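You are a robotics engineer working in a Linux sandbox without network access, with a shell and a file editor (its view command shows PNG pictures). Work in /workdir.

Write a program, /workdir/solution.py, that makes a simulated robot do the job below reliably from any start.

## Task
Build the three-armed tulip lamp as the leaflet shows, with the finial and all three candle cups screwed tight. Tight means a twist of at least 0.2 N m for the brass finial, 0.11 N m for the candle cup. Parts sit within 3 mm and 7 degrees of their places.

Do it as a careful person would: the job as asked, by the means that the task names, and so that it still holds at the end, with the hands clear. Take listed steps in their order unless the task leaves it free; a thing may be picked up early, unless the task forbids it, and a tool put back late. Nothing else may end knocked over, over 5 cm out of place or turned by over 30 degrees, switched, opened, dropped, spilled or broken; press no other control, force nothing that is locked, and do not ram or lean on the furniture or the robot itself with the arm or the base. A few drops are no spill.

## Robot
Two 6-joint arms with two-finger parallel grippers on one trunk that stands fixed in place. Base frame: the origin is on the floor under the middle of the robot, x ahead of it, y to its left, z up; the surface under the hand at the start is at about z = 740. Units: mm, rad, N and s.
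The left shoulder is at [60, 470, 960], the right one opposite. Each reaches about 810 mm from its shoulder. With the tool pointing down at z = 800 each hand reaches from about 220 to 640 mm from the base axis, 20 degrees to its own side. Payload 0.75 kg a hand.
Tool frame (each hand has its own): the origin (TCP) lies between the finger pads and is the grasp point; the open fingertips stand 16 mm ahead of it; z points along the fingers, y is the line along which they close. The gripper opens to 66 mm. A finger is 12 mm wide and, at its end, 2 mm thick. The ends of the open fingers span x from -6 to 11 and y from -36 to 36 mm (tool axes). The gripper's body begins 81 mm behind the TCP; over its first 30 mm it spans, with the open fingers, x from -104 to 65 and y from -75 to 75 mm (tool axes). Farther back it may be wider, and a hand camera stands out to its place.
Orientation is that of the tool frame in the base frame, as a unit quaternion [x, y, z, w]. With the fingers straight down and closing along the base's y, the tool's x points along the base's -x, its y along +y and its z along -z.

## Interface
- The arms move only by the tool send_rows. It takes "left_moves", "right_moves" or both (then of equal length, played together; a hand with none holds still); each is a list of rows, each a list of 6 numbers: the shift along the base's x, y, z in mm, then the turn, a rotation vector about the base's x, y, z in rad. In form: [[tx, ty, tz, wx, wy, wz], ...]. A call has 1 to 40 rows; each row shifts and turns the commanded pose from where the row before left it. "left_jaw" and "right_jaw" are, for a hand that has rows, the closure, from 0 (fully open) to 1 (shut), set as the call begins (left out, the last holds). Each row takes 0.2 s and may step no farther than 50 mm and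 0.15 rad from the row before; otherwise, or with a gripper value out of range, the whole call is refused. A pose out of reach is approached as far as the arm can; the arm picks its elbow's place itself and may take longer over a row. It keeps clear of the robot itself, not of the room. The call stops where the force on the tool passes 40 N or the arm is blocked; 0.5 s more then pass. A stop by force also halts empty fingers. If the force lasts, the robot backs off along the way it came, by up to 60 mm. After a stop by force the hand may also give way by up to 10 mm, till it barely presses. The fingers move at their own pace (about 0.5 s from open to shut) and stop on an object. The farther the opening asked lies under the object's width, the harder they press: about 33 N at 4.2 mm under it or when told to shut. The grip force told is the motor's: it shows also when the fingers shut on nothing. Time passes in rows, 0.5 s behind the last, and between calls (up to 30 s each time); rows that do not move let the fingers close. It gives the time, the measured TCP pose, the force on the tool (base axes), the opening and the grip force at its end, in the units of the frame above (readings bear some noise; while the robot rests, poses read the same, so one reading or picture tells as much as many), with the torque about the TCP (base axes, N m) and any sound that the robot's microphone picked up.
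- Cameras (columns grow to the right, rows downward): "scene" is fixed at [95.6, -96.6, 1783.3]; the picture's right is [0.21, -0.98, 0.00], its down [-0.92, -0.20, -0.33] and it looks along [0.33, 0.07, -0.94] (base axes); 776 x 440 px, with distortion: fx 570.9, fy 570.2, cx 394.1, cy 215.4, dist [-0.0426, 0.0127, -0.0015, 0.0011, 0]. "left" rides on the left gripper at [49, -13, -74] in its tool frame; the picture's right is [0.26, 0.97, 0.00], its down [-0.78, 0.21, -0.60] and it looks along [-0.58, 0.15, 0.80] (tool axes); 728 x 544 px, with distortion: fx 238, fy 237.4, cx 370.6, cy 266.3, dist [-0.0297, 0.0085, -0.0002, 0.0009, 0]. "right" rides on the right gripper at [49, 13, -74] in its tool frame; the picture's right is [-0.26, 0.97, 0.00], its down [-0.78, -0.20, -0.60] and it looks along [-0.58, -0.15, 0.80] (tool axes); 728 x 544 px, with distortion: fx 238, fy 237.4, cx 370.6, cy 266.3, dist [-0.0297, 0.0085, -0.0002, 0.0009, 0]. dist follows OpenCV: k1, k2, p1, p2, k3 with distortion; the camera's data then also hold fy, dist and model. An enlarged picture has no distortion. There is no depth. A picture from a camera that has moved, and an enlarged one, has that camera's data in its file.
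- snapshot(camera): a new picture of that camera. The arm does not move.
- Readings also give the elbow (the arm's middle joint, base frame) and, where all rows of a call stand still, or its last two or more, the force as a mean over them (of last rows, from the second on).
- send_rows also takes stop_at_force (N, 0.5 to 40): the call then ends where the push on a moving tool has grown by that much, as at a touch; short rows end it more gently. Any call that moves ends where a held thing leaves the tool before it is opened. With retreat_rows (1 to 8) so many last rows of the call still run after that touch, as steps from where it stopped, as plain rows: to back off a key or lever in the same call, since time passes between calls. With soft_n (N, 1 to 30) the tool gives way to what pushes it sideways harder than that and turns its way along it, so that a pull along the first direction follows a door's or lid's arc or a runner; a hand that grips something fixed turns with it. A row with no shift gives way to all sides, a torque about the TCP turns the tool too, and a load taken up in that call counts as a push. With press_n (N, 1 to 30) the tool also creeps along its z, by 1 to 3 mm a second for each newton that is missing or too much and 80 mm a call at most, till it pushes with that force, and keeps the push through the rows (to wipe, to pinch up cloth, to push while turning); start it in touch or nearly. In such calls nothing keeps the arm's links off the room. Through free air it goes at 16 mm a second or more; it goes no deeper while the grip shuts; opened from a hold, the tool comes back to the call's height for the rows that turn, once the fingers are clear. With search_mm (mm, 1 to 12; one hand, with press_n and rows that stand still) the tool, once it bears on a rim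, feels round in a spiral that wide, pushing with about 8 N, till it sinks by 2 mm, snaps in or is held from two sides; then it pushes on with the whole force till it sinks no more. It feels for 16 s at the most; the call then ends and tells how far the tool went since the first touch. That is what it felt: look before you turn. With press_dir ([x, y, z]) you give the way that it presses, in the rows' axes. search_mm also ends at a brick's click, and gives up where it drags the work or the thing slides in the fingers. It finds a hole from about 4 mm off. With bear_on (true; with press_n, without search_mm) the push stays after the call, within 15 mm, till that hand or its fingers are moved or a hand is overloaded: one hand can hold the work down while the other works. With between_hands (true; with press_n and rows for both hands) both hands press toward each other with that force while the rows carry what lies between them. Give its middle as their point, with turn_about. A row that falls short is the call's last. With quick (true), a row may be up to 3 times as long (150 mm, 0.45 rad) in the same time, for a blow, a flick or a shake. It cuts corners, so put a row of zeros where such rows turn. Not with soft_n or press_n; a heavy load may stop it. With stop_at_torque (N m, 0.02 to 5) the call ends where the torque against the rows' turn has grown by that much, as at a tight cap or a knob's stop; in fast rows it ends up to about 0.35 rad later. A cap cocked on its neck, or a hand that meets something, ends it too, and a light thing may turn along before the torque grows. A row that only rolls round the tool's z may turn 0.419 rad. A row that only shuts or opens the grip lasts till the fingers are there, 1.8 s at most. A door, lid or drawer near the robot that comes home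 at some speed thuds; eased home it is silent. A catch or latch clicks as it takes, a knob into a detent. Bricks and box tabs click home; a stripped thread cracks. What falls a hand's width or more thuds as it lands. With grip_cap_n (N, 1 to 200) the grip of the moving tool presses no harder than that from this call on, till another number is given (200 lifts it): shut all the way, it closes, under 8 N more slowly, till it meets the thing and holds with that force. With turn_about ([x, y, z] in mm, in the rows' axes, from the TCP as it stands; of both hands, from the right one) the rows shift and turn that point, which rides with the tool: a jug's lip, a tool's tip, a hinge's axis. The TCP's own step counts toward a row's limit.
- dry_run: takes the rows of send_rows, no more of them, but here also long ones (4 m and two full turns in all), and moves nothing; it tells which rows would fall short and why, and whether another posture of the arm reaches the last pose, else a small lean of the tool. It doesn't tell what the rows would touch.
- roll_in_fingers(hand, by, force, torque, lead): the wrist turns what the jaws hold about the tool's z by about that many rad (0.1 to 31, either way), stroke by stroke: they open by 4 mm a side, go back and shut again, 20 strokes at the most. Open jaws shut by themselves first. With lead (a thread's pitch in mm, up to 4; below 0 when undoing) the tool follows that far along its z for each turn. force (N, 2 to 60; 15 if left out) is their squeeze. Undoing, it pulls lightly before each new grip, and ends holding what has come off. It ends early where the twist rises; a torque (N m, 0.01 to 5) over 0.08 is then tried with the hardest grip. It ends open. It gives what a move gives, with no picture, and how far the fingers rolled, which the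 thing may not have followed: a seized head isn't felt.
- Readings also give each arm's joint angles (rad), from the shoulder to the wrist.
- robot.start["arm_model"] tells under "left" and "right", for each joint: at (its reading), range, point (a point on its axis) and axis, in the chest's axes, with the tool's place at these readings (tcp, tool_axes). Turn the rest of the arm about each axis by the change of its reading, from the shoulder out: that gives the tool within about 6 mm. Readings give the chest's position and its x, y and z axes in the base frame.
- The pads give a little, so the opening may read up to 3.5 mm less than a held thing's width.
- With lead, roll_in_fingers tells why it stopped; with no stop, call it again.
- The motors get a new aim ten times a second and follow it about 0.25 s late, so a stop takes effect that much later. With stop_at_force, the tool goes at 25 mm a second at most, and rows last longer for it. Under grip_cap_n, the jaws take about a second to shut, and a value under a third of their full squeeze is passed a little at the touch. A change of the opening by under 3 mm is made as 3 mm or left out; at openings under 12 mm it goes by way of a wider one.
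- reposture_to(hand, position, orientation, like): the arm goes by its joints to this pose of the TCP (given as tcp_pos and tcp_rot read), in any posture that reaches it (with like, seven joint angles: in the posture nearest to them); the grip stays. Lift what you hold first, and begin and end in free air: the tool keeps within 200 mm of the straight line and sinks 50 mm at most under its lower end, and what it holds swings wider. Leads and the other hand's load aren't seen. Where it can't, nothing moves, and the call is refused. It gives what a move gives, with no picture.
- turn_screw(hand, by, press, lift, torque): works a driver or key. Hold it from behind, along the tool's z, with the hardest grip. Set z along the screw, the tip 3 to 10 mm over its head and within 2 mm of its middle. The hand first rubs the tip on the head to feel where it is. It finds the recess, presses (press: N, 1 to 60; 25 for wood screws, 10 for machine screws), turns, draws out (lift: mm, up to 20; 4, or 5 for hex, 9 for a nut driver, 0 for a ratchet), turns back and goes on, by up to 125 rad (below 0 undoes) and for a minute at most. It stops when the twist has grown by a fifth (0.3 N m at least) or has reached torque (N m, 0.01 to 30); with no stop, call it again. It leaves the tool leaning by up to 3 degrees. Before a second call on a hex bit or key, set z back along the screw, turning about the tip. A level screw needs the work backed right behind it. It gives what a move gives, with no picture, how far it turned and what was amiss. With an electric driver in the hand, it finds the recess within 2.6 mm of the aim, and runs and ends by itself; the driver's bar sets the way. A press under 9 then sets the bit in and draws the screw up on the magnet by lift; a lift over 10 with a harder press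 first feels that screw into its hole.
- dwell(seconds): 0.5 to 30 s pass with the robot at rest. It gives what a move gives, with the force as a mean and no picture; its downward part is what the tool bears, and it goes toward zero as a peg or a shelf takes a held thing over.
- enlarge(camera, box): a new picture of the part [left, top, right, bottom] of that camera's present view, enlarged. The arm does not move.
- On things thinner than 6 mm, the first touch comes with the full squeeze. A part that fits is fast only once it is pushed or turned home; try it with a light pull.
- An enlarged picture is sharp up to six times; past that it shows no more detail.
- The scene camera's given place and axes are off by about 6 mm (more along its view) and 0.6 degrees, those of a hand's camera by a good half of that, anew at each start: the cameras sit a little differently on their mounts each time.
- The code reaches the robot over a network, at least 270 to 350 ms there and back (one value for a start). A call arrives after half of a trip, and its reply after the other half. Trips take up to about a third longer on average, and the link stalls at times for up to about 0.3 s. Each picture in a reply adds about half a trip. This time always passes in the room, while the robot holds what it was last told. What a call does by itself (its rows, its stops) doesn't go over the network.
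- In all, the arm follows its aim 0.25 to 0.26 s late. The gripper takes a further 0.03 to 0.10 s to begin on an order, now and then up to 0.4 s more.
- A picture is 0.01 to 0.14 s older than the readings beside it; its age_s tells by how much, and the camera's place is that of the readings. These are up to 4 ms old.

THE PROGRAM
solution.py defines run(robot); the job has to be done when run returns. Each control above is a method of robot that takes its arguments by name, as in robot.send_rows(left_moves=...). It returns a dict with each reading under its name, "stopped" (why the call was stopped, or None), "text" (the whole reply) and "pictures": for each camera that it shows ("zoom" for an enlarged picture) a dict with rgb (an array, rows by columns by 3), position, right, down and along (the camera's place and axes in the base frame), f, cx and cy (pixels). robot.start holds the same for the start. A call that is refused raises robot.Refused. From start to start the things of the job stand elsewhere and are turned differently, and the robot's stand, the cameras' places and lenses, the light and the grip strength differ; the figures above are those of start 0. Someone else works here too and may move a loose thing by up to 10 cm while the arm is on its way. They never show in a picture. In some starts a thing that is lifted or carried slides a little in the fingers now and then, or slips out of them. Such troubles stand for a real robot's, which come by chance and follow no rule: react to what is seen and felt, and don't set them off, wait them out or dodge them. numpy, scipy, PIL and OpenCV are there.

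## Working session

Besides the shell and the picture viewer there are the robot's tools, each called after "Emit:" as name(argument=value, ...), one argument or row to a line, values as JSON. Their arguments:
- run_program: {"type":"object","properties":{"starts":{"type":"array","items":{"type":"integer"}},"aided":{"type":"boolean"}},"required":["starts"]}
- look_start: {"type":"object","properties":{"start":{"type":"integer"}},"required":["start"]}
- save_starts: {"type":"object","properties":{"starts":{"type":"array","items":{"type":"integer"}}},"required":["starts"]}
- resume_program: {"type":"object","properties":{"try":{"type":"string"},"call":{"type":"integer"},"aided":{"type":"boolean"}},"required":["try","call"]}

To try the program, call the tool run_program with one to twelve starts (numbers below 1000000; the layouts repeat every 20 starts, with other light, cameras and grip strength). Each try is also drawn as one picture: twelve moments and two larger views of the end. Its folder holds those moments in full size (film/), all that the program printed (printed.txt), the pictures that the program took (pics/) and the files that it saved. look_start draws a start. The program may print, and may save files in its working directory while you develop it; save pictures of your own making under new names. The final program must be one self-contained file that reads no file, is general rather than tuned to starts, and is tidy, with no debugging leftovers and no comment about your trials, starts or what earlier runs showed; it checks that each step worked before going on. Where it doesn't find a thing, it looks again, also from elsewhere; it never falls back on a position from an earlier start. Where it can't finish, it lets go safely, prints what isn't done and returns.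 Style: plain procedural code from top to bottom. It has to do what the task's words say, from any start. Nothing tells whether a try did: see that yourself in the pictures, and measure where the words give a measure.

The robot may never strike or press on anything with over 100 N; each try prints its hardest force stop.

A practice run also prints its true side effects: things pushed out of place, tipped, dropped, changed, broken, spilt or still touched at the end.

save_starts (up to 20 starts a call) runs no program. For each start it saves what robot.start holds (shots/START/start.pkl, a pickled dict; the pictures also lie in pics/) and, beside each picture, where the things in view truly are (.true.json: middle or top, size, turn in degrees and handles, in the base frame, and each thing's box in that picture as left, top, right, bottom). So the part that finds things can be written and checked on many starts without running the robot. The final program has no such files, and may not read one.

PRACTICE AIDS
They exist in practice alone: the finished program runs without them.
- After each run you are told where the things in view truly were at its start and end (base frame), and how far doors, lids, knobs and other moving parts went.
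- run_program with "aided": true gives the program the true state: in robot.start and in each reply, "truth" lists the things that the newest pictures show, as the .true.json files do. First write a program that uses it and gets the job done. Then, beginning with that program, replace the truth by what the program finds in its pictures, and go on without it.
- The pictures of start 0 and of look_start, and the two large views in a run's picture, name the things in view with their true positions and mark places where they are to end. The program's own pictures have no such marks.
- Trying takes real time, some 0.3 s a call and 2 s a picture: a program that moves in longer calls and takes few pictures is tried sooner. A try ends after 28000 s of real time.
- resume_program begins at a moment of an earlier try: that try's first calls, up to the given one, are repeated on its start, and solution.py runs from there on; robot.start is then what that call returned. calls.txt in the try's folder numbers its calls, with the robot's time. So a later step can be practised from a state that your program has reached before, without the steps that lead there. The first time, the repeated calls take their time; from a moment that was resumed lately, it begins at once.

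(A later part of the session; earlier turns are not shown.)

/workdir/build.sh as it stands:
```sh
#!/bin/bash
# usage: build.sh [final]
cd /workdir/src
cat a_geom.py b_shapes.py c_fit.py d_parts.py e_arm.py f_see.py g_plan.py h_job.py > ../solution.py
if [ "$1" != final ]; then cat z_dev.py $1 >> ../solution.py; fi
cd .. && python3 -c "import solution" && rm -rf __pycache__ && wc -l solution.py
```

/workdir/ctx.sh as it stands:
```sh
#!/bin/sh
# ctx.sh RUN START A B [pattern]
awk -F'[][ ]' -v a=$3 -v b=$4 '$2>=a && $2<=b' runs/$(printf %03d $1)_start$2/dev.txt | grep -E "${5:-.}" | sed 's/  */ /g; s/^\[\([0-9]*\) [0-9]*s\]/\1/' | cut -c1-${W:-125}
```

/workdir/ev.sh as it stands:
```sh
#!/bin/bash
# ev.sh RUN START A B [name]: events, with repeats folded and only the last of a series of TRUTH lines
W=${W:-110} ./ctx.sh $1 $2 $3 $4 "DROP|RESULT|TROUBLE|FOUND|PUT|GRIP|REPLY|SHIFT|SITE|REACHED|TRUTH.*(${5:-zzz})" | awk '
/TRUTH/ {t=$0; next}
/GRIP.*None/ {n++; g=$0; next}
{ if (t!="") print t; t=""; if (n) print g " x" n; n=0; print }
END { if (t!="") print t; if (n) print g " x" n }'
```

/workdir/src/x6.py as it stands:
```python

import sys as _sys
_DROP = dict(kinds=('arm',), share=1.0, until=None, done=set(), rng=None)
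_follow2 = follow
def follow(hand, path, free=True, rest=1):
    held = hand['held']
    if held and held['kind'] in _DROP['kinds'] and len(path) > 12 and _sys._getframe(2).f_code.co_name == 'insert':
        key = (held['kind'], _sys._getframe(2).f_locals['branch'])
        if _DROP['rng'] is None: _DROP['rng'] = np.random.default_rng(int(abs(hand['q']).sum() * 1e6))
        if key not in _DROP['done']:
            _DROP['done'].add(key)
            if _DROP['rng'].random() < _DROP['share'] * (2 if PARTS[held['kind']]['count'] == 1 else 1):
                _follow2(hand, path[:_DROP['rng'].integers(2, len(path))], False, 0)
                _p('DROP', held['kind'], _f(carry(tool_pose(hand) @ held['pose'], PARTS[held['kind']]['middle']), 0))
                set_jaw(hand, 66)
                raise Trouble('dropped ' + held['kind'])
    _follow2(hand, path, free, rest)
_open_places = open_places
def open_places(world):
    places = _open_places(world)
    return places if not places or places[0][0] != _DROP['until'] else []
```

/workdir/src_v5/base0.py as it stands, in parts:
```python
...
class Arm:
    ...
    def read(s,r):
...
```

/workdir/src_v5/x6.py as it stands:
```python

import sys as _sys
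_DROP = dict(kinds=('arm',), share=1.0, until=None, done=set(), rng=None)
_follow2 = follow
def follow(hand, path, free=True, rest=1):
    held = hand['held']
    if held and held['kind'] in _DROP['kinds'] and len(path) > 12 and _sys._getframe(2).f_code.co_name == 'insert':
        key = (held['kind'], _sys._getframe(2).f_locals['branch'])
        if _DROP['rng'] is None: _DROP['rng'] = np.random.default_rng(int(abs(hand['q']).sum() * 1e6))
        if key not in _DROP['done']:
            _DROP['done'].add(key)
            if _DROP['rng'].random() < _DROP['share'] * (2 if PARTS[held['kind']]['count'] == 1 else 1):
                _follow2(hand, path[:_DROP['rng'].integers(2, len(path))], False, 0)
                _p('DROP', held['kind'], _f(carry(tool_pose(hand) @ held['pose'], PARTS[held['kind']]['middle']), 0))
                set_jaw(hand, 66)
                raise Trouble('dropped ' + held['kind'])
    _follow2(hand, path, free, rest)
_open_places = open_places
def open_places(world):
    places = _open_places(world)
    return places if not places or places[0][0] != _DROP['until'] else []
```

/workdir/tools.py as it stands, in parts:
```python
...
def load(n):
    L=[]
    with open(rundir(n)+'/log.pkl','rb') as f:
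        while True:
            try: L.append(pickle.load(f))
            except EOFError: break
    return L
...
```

```bash
cd /workdir && grep -h "TIGHTEN" runs/02[69]_start*/dev.txt | awk 'NF>=18 && $1<"[5" && length($1)==4' | sed 's/0\.//g' | cut -c1-170; for s in 24 28 36; do grep -E "TRUTH lamp (foot|hub)" runs/029_start$s/dev.txt | sed 's/  */ /g' | head -12 | cut -c1-80; done
```

```text
[373 764s] TIGHTEN True (11 06 09 10 16 16 20 16 17 17 18 22 18 19 17 15 27 16 21 25 15 15 14 10 26 12 13 14 28 24) turned 882
[402 808s] TIGHTEN True (08 14 18 14 17 23 23 21 17 16 22 24 21 29 22 26 31) turned 466
[341 701s] TIGHTEN True (18 11 17 19 16 27 18 23 24 23 21 24 27 24 31 27) turned 432
[373 776s] TIGHTEN True (13 14 10 15 11 22 29 16 30 21 34 31) turned 263
[458 910s] TIGHTEN True (16 13 20 20 14 27 17 28 27 27 25 24 26 29 31) turned 405
[476 988s] TIGHTEN True (02 17 13 10 17 16 09 20 24 17 24 26 21 20 20 19 07 19 20 18 25 25 25 24 20 17 11 16 14 14) turned 888
[356 778s] TIGHTEN True (15 12 12 18 17 20 19 24 23 25 27 24 21 20 18 25 22 28 29 18 32 33) turned 590
[345 703s] TIGHTEN True (07 07 19 20 23 20 25 25 25 21 25 23 19 19 20 20 17 27 31) turned 553
[379 822s] TIGHTEN True (10 07 08 09 13 14 16 15 22 24 14 25 23 23 20 18 14 18 22 24 29 24 27 22 26 20 22 13 16 08) turned 865
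[361 734s] TIGHTEN True (05 04 08 02 13 14 12 11 16 14 16 16 16 22 16 27 24 27 14 22 22 17 13 12 12 09 14 22 21 26) turned 879
[124 286s] TRUTH lamp foot (391 -80 806) yaw -67.0 tilt 0
[125 292s] TRUTH lamp foot (275 -40 806) yaw -77.0 tilt 0
[212 458s] TRUTH lamp hub (287 -401 765) yaw -88.0 tilt 0
[213 460s] TRUTH lamp hub (289 -401 775) yaw -89.0 tilt 0
[214 461s] TRUTH lamp hub (288 -401 787) yaw -88.0 tilt 0
[216 472s] TRUTH lamp hub (299 -36 909) yaw -75.0 tilt 0
[220 479s] TRUTH lamp hub (282 -38 914) yaw -75.0 tilt 1
[221 481s] TRUTH lamp hub (281 -38 908) yaw -76.0 tilt 1
[222 483s] TRUTH lamp hub (280 -39 900) yaw -75.0 tilt 0
[223 485s] TRUTH lamp hub (279 -38 896) yaw -75.0 tilt 1
[224 487s] TRUTH lamp hub (280 -38 891) yaw -75.0 tilt 1
[225 489s] TRUTH lamp hub (281 -39 886) yaw -75.0 tilt 0
[82 205s] TRUTH lamp foot (394 -93 808) yaw -89.0 tilt 0
[83 212s] TRUTH lamp foot (270 -37 806) yaw -92.0 tilt 0
[84 214s] TRUTH lamp foot (263 -31 807) yaw -90.0 tilt 0
[155 354s] TRUTH lamp hub (278 -341 756) yaw -76.0 tilt 0
[182 420s] TRUTH lamp hub (276 -340 765) yaw -77.0 tilt 1
[183 422s] TRUTH lamp hub (276 -340 776) yaw -77.0 tilt 1
[184 424s] TRUTH lamp hub (276 -340 788) yaw -77.0 tilt 1
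[186 435s] TRUTH lamp hub (280 -22 910) yaw 44.0 tilt 0
[190 442s] TRUTH lamp hub (260 -25 913) yaw 45.0 tilt 0
[191 444s] TRUTH lamp hub (260 -26 908) yaw 45.0 tilt 0
[192 446s] TRUTH lamp hub (259 -27 902) yaw 45.0 tilt 1
[193 448s] TRUTH lamp hub (259 -27 897) yaw 44.0 tilt 0
[79 178s] TRUTH lamp foot (271 -36 806) yaw -122.0 tilt 0
[80 181s] TRUTH lamp foot (269 -34 806) yaw -122.0 tilt 0
[160 335s] TRUTH lamp hub (240 -393 764) yaw -103.0 tilt 0
[161 337s] TRUTH lamp hub (240 -393 775) yaw -103.0 tilt 0
[162 339s] TRUTH lamp hub (239 -393 786) yaw -103.0 tilt 0
[164 350s] TRUTH lamp hub (292 -32 910) yaw -76.0 tilt 0
[165 351s] TRUTH lamp hub (293 -27 910) yaw -76.0 tilt 0
[168 357s] TRUTH lamp hub (275 -31 912) yaw -75.0 tilt 1
[169 359s] TRUTH lamp hub (275 -32 908) yaw -75.0 tilt 0
[170 361s] TRUTH lamp hub (275 -32 902) yaw -75.0 tilt 0
[171 363s] TRUTH lamp hub (273 -32 894) yaw -75.0 tilt 0
[172 365s] TRUTH lamp hub (274 -32 908) yaw -75.0 tilt 0
```

```bash
cd /workdir && cat tools.py | head -40; cat > t_tq.py <<'EOF'
from tools import *
import sys,re
def show(run,start,call,n):
    L=load((run,start)); out=[]
    for k,name,kw,r in L:
        if call-n<=k<=call+2 and name=='send_rows':
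            t={x['name']:x for x in r.get('truth',[])}
            f=t.get('brass finial'); h=t.get('lamp hub')
            out.append('%.0f/%s/%s:%.0f'%(np.degrees(r['right_joint angles'][6]),f and '%.0f'%f['yaw'],h and '%.0f'%h['yaw'],100*r['right_wrist_torque'][2]))
    print(run,start,'grip',r['right_grip_force'],[round(x[3]['right_grip_force']) for x in L if x[0]==call-5],' '.join(out))
show(29,24,476,34); show(29,28,379,34); show(29,36,361,34); show(29,35,362,15); show(29,26,398,13)
EOF
python3 t_tq.py
```

```text
import pickle,glob,numpy as np,cv2,json,os
from scipy.spatial.transform import Rotation as Rot
np.set_printoptions(suppress=True,linewidth=220,precision=3)
def rundir(n):
    return glob.glob('/workdir/runs/%03d_*'%n)[0]
def load(n):
    L=[]
    with open(rundir(n)+'/log.pkl','rb') as f:
        while True:
            try: L.append(pickle.load(f))
            except EOFError: break
    return L
def fk(m,q):
    R=np.eye(3);p=np.zeros(3)
    for i in range(7):
        a=np.array(m['axis'][i]);
        if not a.any(): continue
        a=a/np.linalg.norm(a)
        Ri=Rot.from_rotvec(a*(q[i]-m['at'][i])).as_matrix(); c=np.array(m['point'][i])
        p=p+R@(c-Ri@c); R=R@Ri
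    return R@np.array(m['tcp'])+p+[0,0,960], R@np.array(m['tool_axes']).T
J6=[0,1,3,4,5,6]
class Kin:
    def __init__(s,m):
        s.at=np.array(m['at'])[J6]; s.pt=np.array(m['point'])[J6]+[0,0,960]; a=np.array(m['axis'])[J6]; s.ax=a/np.linalg.norm(a,axis=1)[:,None]
        s.tcp=np.array(m['tcp'])+[0,0,960]; s.R0=Rot.from_matrix(np.array(m['tool_axes']).T).as_matrix()
    def fk(s,q):
        R=np.eye(3);p=np.zeros(3);A=[];C=[]
        for i in range(6):
            A.append(R@s.ax[i]);C.append(R@s.pt[i]+p)
            Ri=cv2.Rodrigues(s.ax[i]*(q[i]-s.at[i]))[0]
            p=p+R@(s.pt[i]-Ri@s.pt[i]);R=R@Ri
        P=R@s.tcp+p;A=np.array(A);C=np.array(C)
        return P,R@s.R0,np.vstack([np.cross(A,P-C).T,A.T])
    def ik(s,P,R,q):
        q=np.array(q,float)
        for it in range(30):
            p,r,J=s.fk(q)
            e=np.r_[P-p,Rot.from_matrix(R@r.T).as_rotvec()]
            dq=np.linalg.solve(J,e); q+=dq*min(1,0.3/max(1e-9,abs(dq).max()))
29 24 grip 0.1 [22] -57/156/-75:1 -57/156/-75:2 -58/157/-75:-5 -56/156/-75:6 -55/156/-75:20 -53/156/-75:16 -51/156/-75:14 -50/155/-75:20 -48/154/-76:19 -46/153/-76:13 -45/152/-76:23 -43/151/-76:27 -41/150/-77:21 -40/150/-77:27 -38/148/-77:29 -36/148/-77:24 -35/148/-78:23 -33/148/-78:24 -31/147/-78:22 -29/147/-78:11 -27/147/-78:22 -25/147/-78:23 -24/147/-79:21 -23/147/-79:28 -21/146/-79:28 -19/146/-79:28 -17/146/-79:27 -15/145/-79:24 -14/145/-80:21 -12/145/-80:15 -10/145/-80:19 -8/145/-80:18 -6/145/-80:17 -6/145/-80:-3 -6/145/-80:-2 -6/145/-80:-4 -6/145/-80:4
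29 28 grip 0.0 [26] -57/-178/45:-1 -57/-178/45:-2 -57/-178/45:-5 -56/-178/45:11 -54/-180/45:8 -53/179/44:9 -51/178/44:10 -49/177/44:13 -48/176/44:15 -46/175/44:16 -45/174/43:16 -43/173/43:27 -41/172/43:30 -39/172/42:15 -38/171/42:30 -36/171/42:27 -34/171/42:27 -32/170/42:23 -30/170/41:22 -29/170/41:17 -27/170/41:21 -25/170/41:26 -24/169/41:27 -22/169/41:33 -22/169/40:28 -20/168/40:31 -18/168/40:27 -17/168/40:29 -15/168/39:23 -13/167/39:25 -11/167/39:16 -10/167/39:20 -8/167/39:9 -7/167/39:9 -7/167/39:-3 -7/167/39:3 -7/167/39:8
29 36 grip 0.0 [24] -57/67/-75:-1 -57/67/-75:-3 -57/67/-75:4 -56/65/-75:9 -54/64/-75:8 -53/62/-75:12 -50/61/-75:6 -49/60/-75:16 -48/59/-76:17 -46/57/-76:16 -44/56/-76:14 -43/55/-76:20 -41/55/-76:17 -39/55/-77:19 -38/54/-77:20 -36/52/-77:20 -34/51/-77:26 -32/51/-77:19 -31/50/-78:31 -29/49/-78:28 -28/49/-78:31 -25/48/-79:17 -24/48/-79:25 -22/48/-79:25 -20/48/-79:20 -18/48/-79:16 -17/47/-79:15 -15/47/-79:15 -13/47/-79:13 -12/47/-80:18 -10/47/-80:25 -8/47/-80:25 -7/46/-80:30 -7/46/-80:-11 -7/46/-80:2 -7/46/-80:-3 -6/46/-80:1
29 35 grip 0.1 [32] -58/120/-76:1 -58/120/-76:-1 -58/120/-76:-16 -57/120/-76:19 -56/119/-76:25 -54/118/-76:21 -52/117/-77:25 -51/116/-77:25 -49/115/-77:30 -48/115/-78:27 -46/114/-78:33 -45/113/-78:22 -44/113/-78:27 -42/112/-79:42 -42/112/-79:-14 -42/112/-79:-1 -42/112/-79:-3 -43/112/-79:0
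29 26 grip 0.0 [34] -57/139/2:-2 -57/139/2:3 -57/139/2:-12 -56/139/2:11 -55/137/2:19 -53/137/2:26 -51/136/1:31 -50/135/1:30 -48/134/1:19 -46/134/0:24 -45/133/0:29 -43/132/0:37 -43/132/0:-10 -44/132/0:4 -44/132/0:4 -44/132/0:-1
```

```bash
cd /workdir && grep -l roll_in runs/*/calls.txt; python3 - <<'EOF'
from tools import *
import glob
for f in glob.glob('runs/*/calls.txt'):
    if 'roll_in' in open(f).read():
        try:
            with open(os.path.dirname(f)+'/log.pkl','rb') as g:
                while True:
                    e=pickle.load(g)
                    if 'roll_in_fingers' in e[:2]:
                        r=e[-1]; print(f,e[-2],{k:v for k,v in r.items() if ' ' in k and 'joint' not in k and 'chest' not in k or k=='stopped'})
        except (EOFError,FileNotFoundError): pass
EOF
ls runs/029_start24 | grep -v state; python3 - <<'EOF'
from tools import *
import glob,re
for d in sorted(glob.glob('/workdir/runs/02[69]_start*')):
    s=int(d.split('start')[1]); L=load((int(d.split('/')[-1][:3]),s))
    print(s,[ round(max(r.get(h+'_grip_force',0) for *_,r in L),1) for h in ('left','right')],end='; ')
EOF
```

```text
runs/015_start0/calls.txt
runs/015_start0/calls.txt {'hand': 'right', 'by': 31, 'force': 15, 'torque': 0.27999999999999997, 'lead': 1.25} {'stopped': None, 'left_mean force': [0.08, 0.06, -0.12], 'right_mean force': [0.16, -0.36, 2.13], 'fingers rolled': 6.318}
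runs/015_start0/calls.txt {'hand': 'right', 'by': 31, 'force': 15, 'torque': 0.27999999999999997, 'lead': 1.25} {'stopped': 'the arm has no room for the strokes', 'fingers rolled': 0.262}
runs/015_start0/calls.txt {'hand': 'right', 'by': 31, 'force': 15, 'torque': 0.27999999999999997, 'lead': 1.25} {'stopped': 'the arm has no room for the strokes', 'fingers rolled': 1.274}
runs/015_start0/calls.txt {'hand': 'right', 'by': 31, 'force': 15, 'torque': 0.27999999999999997, 'lead': 1.25} {'stopped': 'the arm has no room for the strokes', 'fingers rolled': 3.735}
runs/015_start0/calls.txt {'hand': 'right', 'by': 31, 'force': 15, 'torque': 0.27999999999999997, 'lead': 1.25} {'stopped': None, 'left_mean force': [0.1, 0.22, 0.04], 'right_mean force': [1.12, 2.7, 0.36], 'fingers rolled': 6.301}
runs/015_start0/calls.txt {'hand': 'right', 'by': 31, 'force': 15, 'torque': 0.27999999999999997, 'lead': 1.25} {'stopped': None, 'left_mean force': [0.05, -0.1, -0.05], 'right_mean force': [-1.39, -3.25, -0.6], 'fingers rolled': 6.178}
calls.txt
dev.txt
film
film.png
fits
fits.pkl
log.pkl
pics
printed.txt
solution.py
13 [33.9, 33.6]; 14 [23.7, 23.7]; 15 [33.7, 33.8]; 16 [33.8, 33.6]; 18 [33.8, 33.6]; 19 [33.9, 33.7]; 21 [33.5, 33.7]; 3 [33.7, 33.7]; 24 [23.7, 23.7]; 25 [33.5, 33.5]; 26 [33.7, 33.6]; 27 [25.6, 25.8]; 28 [25.8, 25.7]; 29 [33.8, 33.5]; 35 [33.7, 33.8]; 36 [24.5, 24.9]; 
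```

```bash
cd /workdir && cp src/x6.py src/x7.py && cat >> src/x7.py <<'EOF'
_DROP.update(kinds=('bead', 'hub', 'finial', 'arm', 'pan', 'cup', 'candle', 'shade'), share=0.14)
EOF
./build.sh x7.py
```

```text
2290 solution.py
```

Emit:
run_program(
  starts=[30,31,32,33,34,37,38,39],
  aided=true,
)

```text
start 30: the program ran to its end; ended at 3159 s after 1164 calls; force stops 0; side effects: laleh arm0 on the floor; picture: runs/030_start30/film.png
truly, at the start (base frame, mm): lamp foot middle [382.0, -139.0, 806.0], turned -118.0 degrees; turquoise bead middle [316.0, -281.0, 754.0], turned -65.0 degrees; lamp hub middle [251.0, -440.0, 756.0], turned -84.0 degrees; lamp arm middle [260.0, 115.0, 782.0], turned -90.0 degrees; drip pan middle [452.0, -5.0, 746.0], turned -90.0 degrees; short candle middle [530.0, 190.0, 780.0], turned -90.0 degrees; tulip shade middle [545.0, -278.0, 790.0], turned -61.0 degrees; lamp arm middle [315.0, 115.0, 782.0], turned -90.0 degrees; drip pan middle [468.0, 86.0, 746.0], turned -71.0 degrees; short candle middle [530.0, 130.0, 780.0], turned -90.0 degrees; tulip shade middle [606.0, -416.0, 790.0], turned -76.0 degrees; lamp arm middle [370.0, 115.0, 782.0], turned -90.0 degrees; drip pan middle [350.0, 217.0, 746.0], turned -97.0 degrees; short candle middle [530.0, 70.0, 780.0], turned -90.0 degrees; tulip shade middle [528.0, -500.0, 790.0], turned -88.0 degrees; brass finial middle [292.0, -547.0, 764.0], turned -107.0 degrees
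truly, at the end (base frame, mm): lamp foot middle [270.0, -45.0, 806.0], turned -112.0 degrees; turquoise bead middle [270.0, -45.0, 814.0], turned -41.0 degrees; lamp hub middle [267.0, -41.0, 844.0], turned 36.0 degrees; drip pan middle [452.0, -5.0, 746.0], turned -90.0 degrees; short candle middle [530.0, 190.0, 780.0], turned -90.0 degrees; tulip shade middle [545.0, -278.0, 790.0], turned -61.0 degrees; lamp arm middle [246.0, -99.0, 854.0], turned -114.0 degrees; drip pan middle [468.0, 86.0, 746.0], turned -71.0 degrees; short candle middle [530.0, 130.0, 780.0], turned -90.0 degrees; tulip shade middle [606.0, -416.0, 790.0], turned -76.0 degrees; lamp arm middle [329.0, -39.0, 854.0], turned 6.0 degrees; drip pan middle [350.0, 217.0, 746.0], turned -97.0 degrees; short candle middle [530.0, 70.0, 780.0], turned -90.0 degrees; tulip shade middle [528.0, -500.0, 790.0], turned -88.0 degrees; brass finial middle [270.0, -45.0, 884.0], turned 45.0 degrees; candle cup middle [362.0, -375.0, 759.0], turned -113.0 degrees
missing {} t 241.8 calls 116 cpu 108
the left hand finds no clear way to [262. -73. 907.]; looking again
the left hand finds no clear way to [262. -73. 907.]; looking again
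the arm has slipped out of the fingers; looking again
the arm is held so that it cannot be put in its place; looking again
the arm is held so that it cannot be put in its place; looking again
the arm is not seen in its place; looking again
no arm is found; looking again
no arm is found; looking again
no arm is found; looking again
no arm is found; looking again
missing {'arm': 1} t 3158.7 calls 1164 cpu 926
Not done: arm, pan, pan, pan, cup, cup, cup, candle, candle, candle, shade, shade, shade

start 31: the program ran to its end; ended at 3755 s after 1706 calls; force stops 0; side effects: none; picture: runs/030_start31/film.png
truly, at the start (base frame, mm): lamp foot middle [373.0, -105.0, 806.0], turned -83.0 degrees; turquoise bead middle [214.0, -245.0, 754.0], turned -71.0 degrees; lamp hub middle [236.0, -377.0, 756.0], turned -116.0 degrees; lamp arm middle [210.0, 165.0, 782.0], turned -90.0 degrees; drip pan middle [448.0, 27.0, 746.0], turned -121.0 degrees; short candle middle [480.0, 240.0, 780.0], turned -90.0 degrees; tulip shade middle [502.0, -212.0, 790.0], turned -85.0 degrees; lamp arm middle [265.0, 165.0, 782.0], turned -90.0 degrees; drip pan middle [402.0, 113.0, 746.0], turned -86.0 degrees; short candle middle [480.0, 180.0, 780.0], turned -90.0 degrees; tulip shade middle [453.0, -323.0, 790.0], turned -54.0 degrees; lamp arm middle [320.0, 165.0, 782.0], turned -90.0 degrees; drip pan middle [363.0, 293.0, 746.0], turned -90.0 degrees; short candle middle [480.0, 120.0, 780.0], turned -90.0 degrees; tulip shade middle [508.0, -422.0, 790.0], turned -126.0 degrees; brass finial middle [304.0, -518.0, 764.0], turned -83.0 degrees
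truly, at the end (base frame, mm): lamp foot middle [268.0, -38.0, 806.0], turned -72.0 degrees; turquoise bead middle [269.0, -38.0, 814.0], turned 165.0 degrees; lamp hub middle [265.0, -34.0, 844.0], turned 40.0 degrees; lamp arm middle [231.0, 8.0, 854.0], turned 130.0 degrees; drip pan middle [235.0, -127.0, 874.0], turned -159.0 degrees; short candle middle [207.0, 37.0, 922.0], turned -174.0 degrees; tulip shade middle [364.0, -21.0, 937.0], turned -56.0 degrees; lamp arm middle [248.0, -93.0, 854.0], turned -111.0 degrees; drip pan middle [362.0, -22.0, 874.0], turned -111.0 degrees; short candle middle [364.0, -22.0, 922.0], turned 86.0 degrees; tulip shade middle [207.0, 36.0, 937.0], turned -1.0 degrees; lamp arm middle [327.0, -28.0, 854.0], turned 10.0 degrees; drip pan middle [208.0, 36.0, 874.0], turned -68.0 degrees; short candle middle [235.0, -128.0, 922.0], turned -172.0 degrees; tulip shade middle [234.0, -128.0, 937.0], turned -170.0 degrees; brass finial middle [268.0, -38.0, 884.0], turned 103.0 degrees
missing {} t 140.3 calls 62 cpu 40
dropped candle; looking again
there is no place to put the candle down; looking again
the candle is no longer where it was; looking again
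the candle has slipped out of the fingers; looking again
dropped shade; looking again
missing {} t 3755.3 calls 1706 cpu 363
The lamp is built.

start 32: the program ran to its end; ended at 5938 s after 1907 calls; force stops 0; side effects: none; picture: runs/030_start32/film.png
truly, at the start (base frame, mm): lamp foot middle [368.0, -105.0, 806.0], turned -111.0 degrees; turquoise bead middle [256.0, -315.0, 754.0], turned -78.0 degrees; lamp hub middle [258.0, -397.0, 756.0], turned -112.0 degrees; lamp arm middle [210.0, 165.0, 782.0], turned -90.0 degrees; drip pan middle [305.0, 37.0, 746.0], turned -66.0 degrees; short candle middle [480.0, 240.0, 780.0], turned -90.0 degrees; tulip shade middle [561.0, -254.0, 790.0], turned -118.0 degrees; lamp arm middle [265.0, 165.0, 782.0], turned -90.0 degrees; drip pan middle [413.0, 154.0, 746.0], turned -118.0 degrees; short candle middle [480.0, 180.0, 780.0], turned -90.0 degrees; tulip shade middle [498.0, -381.0, 790.0], turned -97.0 degrees; lamp arm middle [320.0, 165.0, 782.0], turned -90.0 degrees; drip pan middle [333.0, 279.0, 746.0], turned -116.0 degrees; short candle middle [480.0, 120.0, 780.0], turned -90.0 degrees; tulip shade middle [484.0, -513.0, 790.0], turned -114.0 degrees; brass finial middle [242.0, -488.0, 764.0], turned -88.0 degrees
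truly, at the end (base frame, mm): lamp foot middle [276.0, -44.0, 806.0], turned -104.0 degrees; turquoise bead middle [276.0, -44.0, 814.0], turned -65.0 degrees; lamp hub middle [282.0, -43.0, 844.0], turned -78.0 degrees; lamp arm middle [237.0, 0.0, 854.0], turned 132.0 degrees; drip pan middle [369.0, -24.0, 874.0], turned -108.0 degrees; short candle middle [212.0, 28.0, 922.0], turned -94.0 degrees; tulip shade middle [827.0, -221.0, 768.0], turned -10.0 degrees; lamp arm middle [258.0, -100.0, 854.0], turned -108.0 degrees; drip pan middle [248.0, -134.0, 874.0], turned 150.0 degrees; short candle middle [371.0, -23.0, 922.0], turned 89.0 degrees; tulip shade middle [371.0, -23.0, 937.0], turned -54.0 degrees; lamp arm middle [334.0, -31.0, 854.0], turned 12.0 degrees; drip pan middle [213.0, 27.0, 874.0], turned -90.0 degrees; short candle middle [247.0, -136.0, 922.0], turned -168.0 degrees; tulip shade middle [212.0, 29.0, 937.0], turned -40.0 degrees; brass finial middle [276.0, -44.0, 884.0], turned 98.0 degrees
missing {} t 134.7 calls 55 cpu 44
dropped pan; looking again
dropped shade; looking again
no shade is found; looking again
no shade is found; looking again
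no shade is found; looking again
no shade is found; looking again
no shade is found; looking again
no shade is found; looking again
no shade is found; looking again
missing {'shade': 1} t 5938.0 calls 1907 cpu 2115
Not done: shade

start 33: the program ran to its end; ended at 1720 s after 593 calls; force stops 0; side effects: none; picture: runs/030_start33/film.png
truly, at the start (base frame, mm): lamp foot middle [413.0, -98.0, 806.0], turned -85.0 degrees; turquoise bead middle [339.0, -270.0, 754.0], turned -57.0 degrees; lamp hub middle [292.0, -422.0, 756.0], turned -96.0 degrees; lamp arm middle [260.0, 115.0, 782.0], turned -90.0 degrees; drip pan middle [467.0, 37.0, 746.0], turned -88.0 degrees; short candle middle [530.0, 190.0, 780.0], turned -90.0 degrees; tulip shade middle [457.0, -242.0, 790.0], turned -77.0 degrees; lamp arm middle [315.0, 115.0, 782.0], turned -90.0 degrees; drip pan middle [438.0, 111.0, 746.0], turned -93.0 degrees; short candle middle [530.0, 130.0, 780.0], turned -90.0 degrees; tulip shade middle [610.0, -326.0, 790.0], turned -114.0 degrees; lamp arm middle [370.0, 115.0, 782.0], turned -90.0 degrees; drip pan middle [441.0, 220.0, 746.0], turned -91.0 degrees; short candle middle [530.0, 70.0, 780.0], turned -90.0 degrees; tulip shade middle [597.0, -501.0, 790.0], turned -123.0 degrees; brass finial middle [224.0, -412.0, 764.0], turned -57.0 degrees
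truly, at the end (base frame, mm): lamp foot middle [259.0, -38.0, 806.0], turned -100.0 degrees; turquoise bead middle [259.0, -39.0, 814.0], turned -132.0 degrees; lamp hub middle [265.0, -36.0, 844.0], turned -74.0 degrees; lamp arm middle [260.0, 115.0, 782.0], turned -90.0 degrees; drip pan middle [467.0, 37.0, 746.0], turned -88.0 degrees; short candle middle [530.0, 190.0, 780.0], turned -90.0 degrees; tulip shade middle [457.0, -242.0, 790.0], turned -77.0 degrees; lamp arm middle [315.0, 115.0, 782.0], turned -90.0 degrees; drip pan middle [438.0, 111.0, 746.0], turned -93.0 degrees; short candle middle [530.0, 130.0, 780.0], turned -90.0 degrees; tulip shade middle [610.0, -326.0, 790.0], turned -114.0 degrees; lamp arm middle [370.0, 115.0, 782.0], turned -90.0 degrees; drip pan middle [441.0, 220.0, 746.0], turned -91.0 degrees; short candle middle [530.0, 70.0, 780.0], turned -90.0 degrees; tulip shade middle [597.0, -501.0, 790.0], turned -123.0 degrees; candle cup middle [410.0, -358.0, 759.0], turned -66.0 degrees
missing {} t 161.1 calls 75 cpu 49
dropped finial; looking again
no finial is found; looking again
no finial is found; looking again
no finial is found; looking again
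no finial is found; looking again
no finial is found; looking again
no finial is found; looking again
missing {'finial': 1} t 1719.6 calls 593 cpu 284
Not done: finial, arm, arm, arm, pan, pan, pan, cup, cup, cup, candle, candle, candle, shade, shade, shade

start 34: the program ran to its end; ended at 2228 s after 2201 calls; force stops 0; side effects: none; picture: runs/030_start34/film.png
truly, at the start (base frame, mm): lamp foot middle [442.0, -123.0, 806.0], turned -63.0 degrees; turquoise bead middle [311.0, -342.0, 754.0], turned -81.0 degrees; lamp hub middle [295.0, -430.0, 756.0], turned -77.0 degrees; lamp arm middle [260.0, 115.0, 782.0], turned -90.0 degrees; drip pan middle [459.0, 41.0, 746.0], turned -76.0 degrees; short candle middle [530.0, 190.0, 780.0], turned -90.0 degrees; tulip shade middle [541.0, -295.0, 790.0], turned -55.0 degrees; lamp arm middle [315.0, 115.0, 782.0], turned -90.0 degrees; drip pan middle [470.0, 141.0, 746.0], turned -104.0 degrees; short candle middle [530.0, 130.0, 780.0], turned -90.0 degrees; tulip shade middle [534.0, -404.0, 790.0], turned -56.0 degrees; lamp arm middle [370.0, 115.0, 782.0], turned -90.0 degrees; drip pan middle [405.0, 266.0, 746.0], turned -119.0 degrees; short candle middle [530.0, 70.0, 780.0], turned -90.0 degrees; tulip shade middle [530.0, -501.0, 790.0], turned -98.0 degrees; brass finial middle [262.0, -521.0, 764.0], turned -108.0 degrees
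truly, at the end (base frame, mm): lamp foot middle [265.0, -38.0, 806.0], turned -67.0 degrees; turquoise bead middle [265.0, -38.0, 814.0], turned -128.0 degrees; lamp hub middle [261.0, -34.0, 844.0], turned 41.0 degrees; lamp arm middle [246.0, -94.0, 854.0], turned -109.0 degrees; drip pan middle [459.0, 41.0, 746.0], turned -76.0 degrees; short candle middle [530.0, 190.0, 780.0], turned -90.0 degrees; tulip shade middle [541.0, -295.0, 790.0], turned -55.0 degrees; lamp arm middle [323.0, -27.0, 854.0], turned 11.0 degrees; drip pan middle [470.0, 141.0, 746.0], turned -104.0 degrees; short candle middle [530.0, 130.0, 780.0], turned -90.0 degrees; tulip shade middle [534.0, -404.0, 790.0], turned -56.0 degrees; lamp arm middle [225.0, 37.0, 749.0], turned 33.0 degrees; drip pan middle [405.0, 266.0, 746.0], turned -119.0 degrees; short candle middle [530.0, 70.0, 780.0], turned -90.0 degrees; tulip shade middle [530.0, -501.0, 790.0], turned -98.0 degrees; brass finial middle [265.0, -38.0, 884.0], turned 54.0 degrees
missing {} t 165.9 calls 61 cpu 63
dropped arm; looking again
there is no way to take the arm; looking again
there is no way to take the arm; looking again
there is no way to take the arm; looking again
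there is no way to take the arm; looking again
there is no way to take the arm; looking again
there is no way to take the arm; looking again
missing {} t 2228.2 calls 2201 cpu 619
Not done: arm, pan, pan, pan, cup, cup, cup, candle, candle, candle, shade, shade, shade

start 37: the program ran to its end; ended at 3416 s after 1015 calls; force stops 0; side effects: none; picture: runs/030_start37/film.png
truly, at the start (base frame, mm): lamp foot middle [429.0, -45.0, 806.0], turned -74.0 degrees; turquoise bead middle [403.0, -214.0, 754.0], turned -62.0 degrees; lamp hub middle [331.0, -361.0, 756.0], turned -89.0 degrees; lamp arm middle [260.0, 165.0, 782.0], turned -90.0 degrees; drip pan middle [468.0, 101.0, 746.0], turned -81.0 degrees; short candle middle [530.0, 240.0, 780.0], turned -90.0 degrees; tulip shade middle [525.0, -215.0, 790.0], turned -109.0 degrees; lamp arm middle [315.0, 165.0, 782.0], turned -90.0 degrees; drip pan middle [469.0, 183.0, 746.0], turned -94.0 degrees; short candle middle [530.0, 180.0, 780.0], turned -90.0 degrees; tulip shade middle [493.0, -345.0, 790.0], turned -95.0 degrees; lamp arm middle [370.0, 165.0, 782.0], turned -90.0 degrees; drip pan middle [492.0, 317.0, 746.0], turned -55.0 degrees; short candle middle [530.0, 120.0, 780.0], turned -90.0 degrees; tulip shade middle [583.0, -354.0, 790.0], turned -78.0 degrees; brass finial middle [228.0, -395.0, 764.0], turned -70.0 degrees
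truly, at the end (base frame, mm): lamp foot middle [274.0, -51.0, 806.0], turned -103.0 degrees; turquoise bead middle [274.0, -50.0, 814.0], turned -141.0 degrees; lamp hub middle [270.0, -47.0, 844.0], turned 41.0 degrees; lamp arm middle [258.0, 13.0, 756.0], turned 53.0 degrees; drip pan middle [468.0, 101.0, 746.0], turned -81.0 degrees; short candle middle [530.0, 240.0, 780.0], turned -90.0 degrees; tulip shade middle [525.0, -215.0, 790.0], turned -109.0 degrees; lamp arm middle [255.0, -107.0, 854.0], turned -109.0 degrees; drip pan middle [469.0, 183.0, 746.0], turned -94.0 degrees; short candle middle [530.0, 180.0, 780.0], turned -90.0 degrees; tulip shade middle [493.0, -345.0, 790.0], turned -95.0 degrees; lamp arm middle [332.0, -40.0, 854.0], turned 11.0 degrees; drip pan middle [492.0, 317.0, 746.0], turned -55.0 degrees; short candle middle [530.0, 120.0, 780.0], turned -90.0 degrees; tulip shade middle [583.0, -354.0, 790.0], turned -78.0 degrees; brass finial middle [274.0, -51.0, 884.0], turned 103.0 degrees
missing {} t 233.8 calls 99 cpu 89
the hub is no longer where it was; looking again
dropped arm; looking again
no arm is found; looking again
no arm is found; looking again
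no arm is found; looking again
no arm is found; looking again
no arm is found; looking again
no arm is found; looking again
no arm is found; looking again
missing {'arm': 1} t 3415.5 calls 1015 cpu 1113
Not done: arm, pan, pan, pan, cup, cup, cup, candle, candle, candle, shade, shade, shade

start 38: the program ran to its end; ended at 3284 s after 1515 calls; force stops 0; side effects: none; picture: runs/030_start38/film.png
truly, at the start (base frame, mm): lamp foot middle [438.0, -73.0, 806.0], turned -114.0 degrees; turquoise bead middle [232.0, -253.0, 754.0], turned -67.0 degrees; lamp hub middle [316.0, -390.0, 756.0], turned -110.0 degrees; lamp arm middle [260.0, 165.0, 782.0], turned -90.0 degrees; drip pan middle [434.0, 70.0, 746.0], turned -99.0 degrees; short candle middle [530.0, 240.0, 780.0], turned -90.0 degrees; tulip shade middle [506.0, -253.0, 790.0], turned -70.0 degrees; lamp arm middle [315.0, 165.0, 782.0], turned -90.0 degrees; drip pan middle [462.0, 188.0, 746.0], turned -106.0 degrees; short candle middle [530.0, 180.0, 780.0], turned -90.0 degrees; tulip shade middle [566.0, -355.0, 790.0], turned -83.0 degrees; lamp arm middle [370.0, 165.0, 782.0], turned -90.0 degrees; drip pan middle [427.0, 272.0, 746.0], turned -70.0 degrees; short candle middle [530.0, 120.0, 780.0], turned -90.0 degrees; tulip shade middle [548.0, -485.0, 790.0], turned -57.0 degrees; brass finial middle [217.0, -373.0, 764.0], turned -92.0 degrees
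truly, at the end (base frame, mm): lamp foot middle [276.0, -44.0, 806.0], turned -139.0 degrees; turquoise bead middle [276.0, -44.0, 814.0], turned 128.0 degrees; lamp hub middle [272.0, -40.0, 844.0], turned 44.0 degrees; lamp arm middle [260.0, -101.0, 854.0], turned -106.0 degrees; drip pan middle [251.0, -135.0, 874.0], turned -119.0 degrees; short candle middle [209.0, 25.0, 922.0], turned -136.0 degrees; tulip shade middle [370.0, -20.0, 937.0], turned -41.0 degrees; lamp arm middle [334.0, -29.0, 854.0], turned 14.0 degrees; drip pan middle [369.0, -20.0, 874.0], turned -120.0 degrees; short candle middle [370.0, -20.0, 922.0], turned -94.0 degrees; tulip shade middle [209.0, 25.0, 937.0], turned -8.0 degrees; lamp arm middle [235.0, -1.0, 854.0], turned 134.0 degrees; drip pan middle [209.0, 24.0, 874.0], turned 1.0 degrees; short candle middle [250.0, -137.0, 922.0], turned -166.0 degrees; tulip shade middle [250.0, -137.0, 937.0], turned 1.0 degrees; brass finial middle [276.0, -44.0, 884.0], turned 97.0 degrees
missing {} t 184.5 calls 63 cpu 70
the cup has slipped out of the fingers; looking again
dropped cup; looking again
missing {} t 3283.6 calls 1515 cpu 357
The lamp is built.

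start 39: the program ran to its end; ended at 934 s after 367 calls; force stops 0; side effects: none; picture: runs/030_start39/film.png
truly, at the start (base frame, mm): lamp foot middle [394.0, -140.0, 806.0], turned -69.0 degrees; turquoise bead middle [324.0, -330.0, 754.0], turned -99.0 degrees; lamp hub middle [232.0, -415.0, 756.0], turned -88.0 degrees; lamp arm middle [260.0, 115.0, 782.0], turned -90.0 degrees; drip pan middle [443.0, 13.0, 746.0], turned -53.0 degrees; short candle middle [530.0, 190.0, 780.0], turned -90.0 degrees; tulip shade middle [594.0, -235.0, 790.0], turned -100.0 degrees; lamp arm middle [315.0, 115.0, 782.0], turned -90.0 degrees; drip pan middle [471.0, 142.0, 746.0], turned -106.0 degrees; short candle middle [530.0, 130.0, 780.0], turned -90.0 degrees; tulip shade middle [475.0, -405.0, 790.0], turned -63.0 degrees; lamp arm middle [370.0, 115.0, 782.0], turned -90.0 degrees; drip pan middle [447.0, 262.0, 746.0], turned -64.0 degrees; short candle middle [530.0, 70.0, 780.0], turned -90.0 degrees; tulip shade middle [557.0, -547.0, 790.0], turned -98.0 degrees; brass finial middle [342.0, -432.0, 764.0], turned -75.0 degrees
truly, at the end (base frame, mm): lamp foot middle [269.0, -36.0, 806.0], turned -62.0 degrees; turquoise bead middle [269.0, -36.0, 814.0], turned -70.0 degrees; lamp hub middle [274.0, -34.0, 844.0], turned -74.0 degrees; lamp arm middle [260.0, 115.0, 782.0], turned -90.0 degrees; drip pan middle [443.0, 13.0, 746.0], turned -53.0 degrees; short candle middle [530.0, 190.0, 780.0], turned -90.0 degrees; tulip shade middle [594.0, -235.0, 790.0], turned -100.0 degrees; lamp arm middle [315.0, 115.0, 782.0], turned -90.0 degrees; drip pan middle [471.0, 142.0, 746.0], turned -106.0 degrees; short candle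 middle [530.0, 130.0, 780.0], turned -90.0 degrees; tulip shade middle [475.0, -405.0, 790.0], turned -63.0 degrees; lamp arm middle [370.0, 115.0, 782.0], turned -90.0 degrees; drip pan middle [447.0, 262.0, 746.0], turned -64.0 degrees; short candle middle [530.0, 70.0, 780.0], turned -90.0 degrees; tulip shade middle [557.0, -547.0, 790.0], turned -98.0 degrees; brass finial middle [192.0, -136.0, 753.0], turned 64.0 degrees
missing {} t 124.0 calls 53 cpu 32
dropped hub; looking again
dropped finial; looking again
there is no way to take the finial; looking again
there is no way to take the finial; looking again
there is no way to take the finial; looking again
there is no way to take the finial; looking again
there is no way to take the finial; looking again
there is no way to take the finial; looking again
missing {} t 933.4 calls 367 cpu 192
Not done: finial, arm, arm, arm, pan, pan, pan, cup, cup, cup, candle, candle, candle, shade, shade, shade
```

```bash
cd /workdir; W=125 ./ev.sh 30 30 380 800 "arm|foot" | head -70
```

```text
399 GRIP left arm (260 117 781) lean 1 cost 0.0 tool lean 1 cpu 1.0
418 TRUTH lamp arm (262 114 816) yaw -90.0 tilt 1
419 TROUBLE the left hand finds no clear way to [262. -73. 907.]
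423 TRUTH lamp arm (287 -70 1009) yaw -61.0 tilt 20
424 TROUBLE the left hand finds no clear way to [262. -73. 907.]
443 TRUTH lamp arm (260 115 783) yaw -90.0 tilt 0
451 PUT arm (260 117 782) lean 1
456 GRIP left arm (260 117 782) lean 1 cost 0.0 tool lean 1 cpu 0.7
478 TRUTH lamp arm (219 86 747) yaw -20.0 tilt 83
478 REPLY stopped in row 5 (left hand): the held thing left the tool; the commanded p
478 TROUBLE the arm has slipped out of the fingers
484 FOUND arm (220 88 748) lean 83 axis (-0.32 -0.94 0.11)
488 GRIP left arm (315 118 782) lean 1 cost 0.0 tool lean 1 cpu 0.8
532 TRUTH lamp arm (249 -101 854) yaw -111.0 tilt 1
534 REACHED arm 1 -0.8 True (0.26 0.11 -0.81)(2 -3 3)
543 GRIP left arm (370 119 782) lean 1 cost 0.0 tool lean 1 cpu 0.4
579 TRUTH lamp arm (328 -36 855) yaw 9.0 tilt 0
581 REACHED arm 2 -1.0 True (0.37 0.10 -0.75)(-8 -3 -5)
592 FOUND arm (220 90 747) lean 83 axis (-0.33 -0.94 0.13)
595 GRIP left arm (370 70 747) lean 83 None cpu 0.3 x39
596 GRIP right arm (370 70 747) lean 83 cost 25.8 tool lean 23 cpu 0.2
601 GRIP left arm (220 90 747) lean 83 cost 25.8 tool lean 37 cpu 0.3
642 TRUTH lamp arm (370 63 747) yaw -51.0 tilt 83
647 FOUND arm (372 68 747) lean 83 axis (-0.77 -0.63 0.12)
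647 PUT arm (372 68 747) lean 83
650 GRIP left arm (415 -80 747) lean 83 None cpu 0.1 x43
654 GRIP right arm (415 -80 747) lean 83 cost 25.8 tool lean 28 cpu 0.4
654 GRIP left arm (415 -80 747) lean 83 None cpu 0.1 x2
657 GRIP right arm (415 -80 747) lean 83 cost 25.8 tool lean 28 cpu 0.4
657 GRIP left arm (415 -80 747) lean 83 None cpu 0.1 x2
660 GRIP right arm (415 -80 747) lean 83 cost 25.8 tool lean 28 cpu 0.4
660 GRIP left arm (415 -80 747) lean 83 None cpu 0.1 x2
662 GRIP right arm (415 -80 747) lean 83 cost 25.8 tool lean 28 cpu 0.3
662 GRIP left arm (415 -80 747) lean 83 None cpu 0.0 x2
663 GRIP right arm (415 -80 747) lean 83 cost 25.8 tool lean 23 cpu 0.3
663 GRIP left arm (430 -155 747) lean 83 None cpu 0.0 x12
667 GRIP right arm (430 -155 747) lean 83 cost 25.8 tool lean 28 cpu 0.4
667 GRIP left arm (430 -155 747) lean 83 None cpu 0.1 x4
670 GRIP right arm (430 -155 747) lean 83 cost 25.8 tool lean 28 cpu 0.4
670 GRIP left arm (430 -155 747) lean 83 None cpu 0.1 x2
673 GRIP right arm (430 -155 747) lean 83 cost 25.8 tool lean 28 cpu 0.4
673 GRIP left arm (430 -155 747) lean 83 None cpu 0.0 x4
676 GRIP right arm (430 -155 747) lean 83 cost 25.8 tool lean 28 cpu 0.4
676 GRIP left arm (430 -155 747) lean 83 None cpu 0.0 x2
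678 GRIP right arm (430 -155 747) lean 83 cost 25.8 tool lean 28 cpu 0.4
678 GRIP left arm (430 -155 747) lean 83 None cpu 0.0 x2
679 GRIP right arm (430 -155 747) lean 83 cost 25.8 tool lean 28 cpu 0.3
679 GRIP left arm (430 -155 747) lean 83 None cpu 0.0 x2
681 GRIP right arm (430 -155 747) lean 83 cost 25.8 tool lean 28 cpu 0.4
681 GRIP left arm (430 -155 747) lean 83 None cpu 0.0 x6
683 GRIP right arm (430 -155 747) lean 83 cost 25.8 tool lean 28 cpu 0.4
683 GRIP left arm (355 -155 747) lean 83 None cpu 0.1 x6
685 GRIP right arm (355 -155 747) lean 83 cost 25.8 tool lean 38 cpu 0.4
685 GRIP left arm (355 -155 747) lean 83 None cpu 0.1 x2
688 GRIP right arm (355 -155 747) lean 83 cost 25.8 tool lean 28 cpu 0.4
688 GRIP left arm (355 -155 747) lean 83 None cpu 0.1 x2
691 GRIP right arm (355 -155 747) lean 83 cost 25.8 tool lean 28 cpu 0.4
691 GRIP left arm (355 -155 747) lean 83 None cpu 0.1 x2
695 GRIP right arm (355 -155 747) lean 83 cost 25.8 tool lean 28 cpu 0.4
695 GRIP left arm (355 -155 747) lean 83 None cpu 0.0 x2
699 GRIP right arm (355 -155 747) lean 83 cost 25.8 tool lean 28 cpu 0.4
699 GRIP left arm (355 -155 747) lean 83 None cpu 0.0 x2
702 GRIP right arm (355 -155 747) lean 83 cost 25.8 tool lean 28 cpu 0.4
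702 GRIP left arm (400 -95 747) lean 83 None cpu 0.1 x10
705 GRIP right arm (400 -95 747) lean 83 cost 25.8 tool lean 28 cpu 0.4
705 GRIP left arm (400 -95 747) lean 83 None cpu 0.1 x2
708 GRIP right arm (400 -95 747) lean 83 cost 25.8 tool lean 28 cpu 0.4
709 GRIP right arm (372 68 747) lean 83 cost 25.8 tool lean 19 cpu 0.2
752 TRUTH lamp arm (399 -99 747) yaw 77.0 tilt 83
758 FOUND arm (401 -95 747) lean 83 axis (0.97 -0.21 0.12)
```

```bash
cd /workdir && W=135 ./ctx.sh 30 30 414 426 | head -40; echo; W=135 ./ctx.sh 30 30 470 480 | tail -14; echo; W=125 ./ev.sh 30 30 753 1000 "arm|foot" | grep -v "GRIP.*None" | awk '/GRIP/{g=$0; next} {if(g)print g; g=""; print}' | head -40
```

```text
415 fit#413 415 arm check_grip z2.2 sh0.59 n93 su2.2 (-1.00 0.07 -0.69)(-4 -1 -0)
415 fit#414 415 arm check_grip z2.2 sh0.60 n90 su0.6 (-1.03 0.05 -0.75)(-5 -2 -0)
416 TRUTH lamp arm (261 114 791) yaw -90.0 tilt 1
416 move l 3 touch (260.1 143.8 804.1) miss (0.24 0.04 1.53)(-8 -6 -1) F (-3 2 -10)
417 TRUTH lamp arm (261 115 803) yaw -90.0 tilt 1
417 move l 4 touch (260.1 143.8 814.1) miss (-0.10 -0.87 -0.45)(-5 1 3) F (6 -8 -7)
418 TRUTH lamp arm (262 114 816) yaw -90.0 tilt 1
418 move l 3 touch (260.1 143.8 826.1) miss (-0.64 0.52 -0.97)(-4 1 2) F (2 -3 -8)
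419 fit#415 419 arm check_grip z2.2 sh0.53 n101 su0.5 (-0.16 0.04 0.05)(-2 -2 -2)
419 fit#416 419 arm check_grip z2.2 sh0.54 n101 su0.2 (-0.17 0.04 0.01)(-3 -2 -2)
419 TROUBLE the left hand finds no clear way to [262. -73. 907.]
420 TRUTH lamp arm (262 112 818) yaw -90.0 tilt 0
421 TRUTH lamp arm (262 112 833) yaw -90.0 tilt 0
421 move l 4 touch (261.2 142.0 844.0) miss (0.03 0.27 0.26)(2 1 -2) F (0 2 -9)
422 fit#417 422 pan review z1.0 sh0.89 n424 su0.4 (0.90 0.44 -1.40)(2 -0 0)
422 fit#418 422 pan review z1.0 sh0.71 n417 su1.3 (2.85 -0.34 -2.56)(6 -3 -0)
423 TRUTH lamp arm (287 -70 1009) yaw -61.0 tilt 20
423 move l 28 free (273.0 -43.3 1009.7) miss (-1.19 -0.24 0.47)(-6 2 0) F (-7 17 -6)
424 fit#419 424 foot find_lamp z1.0 sh0.60 n155 su0.7 (1.14 -0.54 -0.55)(-2 -3 -0)
424 fit#420 424 foot find_lamp z1.0 sh0.66 n156 su1.2 (2.74 -2.45 -5.16)(1 1 0)
424 fit#421 424 hub find_lamp z1.0 sh0.61 n411 su1.7 (0.27 1.07 -1.68)(4 1 -6)
424 fit#422 424 hub find_lamp z1.0 sh0.61 n408 su1.7 (0.27 1.08 -1.68)(4 1 -6)
424 TROUBLE the left hand finds no clear way to [262. -73. 907.]
426 TRUTH lamp arm (259 113 825) yaw -90.0 tilt 0
426 move l 29 free (259.3 143.8 836.6) miss (0.69 1.46 -0.15)(6 -3 -9) F (0 -1 4)

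472 fit#443 472 arm check_grip z2.2 sh0.60 n92 su2.2 (-1.25 0.13 -0.08)(-4 1 -1)
472 fit#444 472 arm check_grip z2.2 sh0.61 n91 su0.7 (-1.34 0.08 -0.02)(-6 1 -1)
473 TRUTH lamp arm (260 114 791) yaw -90.0 tilt 1
473 move l 3 touch (259.7 143.1 804.6) miss (0.91 -0.05 1.28)(-5 -4 6) F (-1 1 -9)
474 TRUTH lamp arm (261 114 802) yaw -90.0 tilt 1
474 move l 3 touch (259.7 143.1 814.6) miss (-0.19 0.36 0.77)(-3 -2 5) F (-2 0 -10)
475 TRUTH lamp arm (261 114 814) yaw -90.0 tilt 1
475 move l 4 touch (259.7 143.1 826.6) miss (0.06 0.26 0.36)(-3 -2 4) F (-1 2 -10)
476 fit#445 476 arm check_grip z2.2 sh0.53 n100 su0.8 (-0.39 0.01 0.30)(-2 -1 -2)
476 fit#446 476 arm check_grip z2.2 sh0.54 n100 su0.3 (-0.44 -0.00 0.32)(-3 -1 -2)
477 dry every row 
478 TRUTH lamp arm (219 86 747) yaw -20.0 tilt 83
478 REPLY stopped in row 5 (left hand): the held thing left the tool; the commanded p
478 TROUBLE the arm has slipped out of the fingers

758 FOUND arm (401 -95 747) lean 83 axis (0.97 -0.21 0.12)
758 PUT arm (401 -95 747) lean 83
763 GRIP right arm (401 -95 747) lean 83 cost 25.8 tool lean 29 cpu 0.4
782 TRUTH lamp arm (400 -100 777) yaw 81.0 tilt 84
783 TROUBLE the arm is held so that it cannot be put in its place
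793 TRUTH lamp arm (325 -31 951) yaw 75.0 tilt 58
794 TROUBLE the arm is held so that it cannot be put in its place
806 TRUTH lamp arm (371 64 747) yaw -61.0 tilt 84
816 FOUND arm (373 69 748) lean 83 axis (-0.86 -0.49 0.12)
816 PUT arm (373 69 748) lean 83
836 FOUND candle (531 137 782) lean 0 axis (-0.00 0.00 1.00)
840 FOUND arm (373 69 748) lean 83 axis (-0.86 -0.49 0.12)
846 GRIP right arm (373 69 748) lean 83 cost 25.8 tool lean 29 cpu 0.4
885 TRUTH lamp arm (329 -39 854) yaw 6.0 tilt 1
886 REACHED arm 0 0.9 True (2.10 -2.29 0.59)(-22 -11 4)
891 TRUTH lamp arm (269 217 7) yaw 143.0 tilt 83
896 TROUBLE the arm is not seen in its place
957 TROUBLE no arm is found
```

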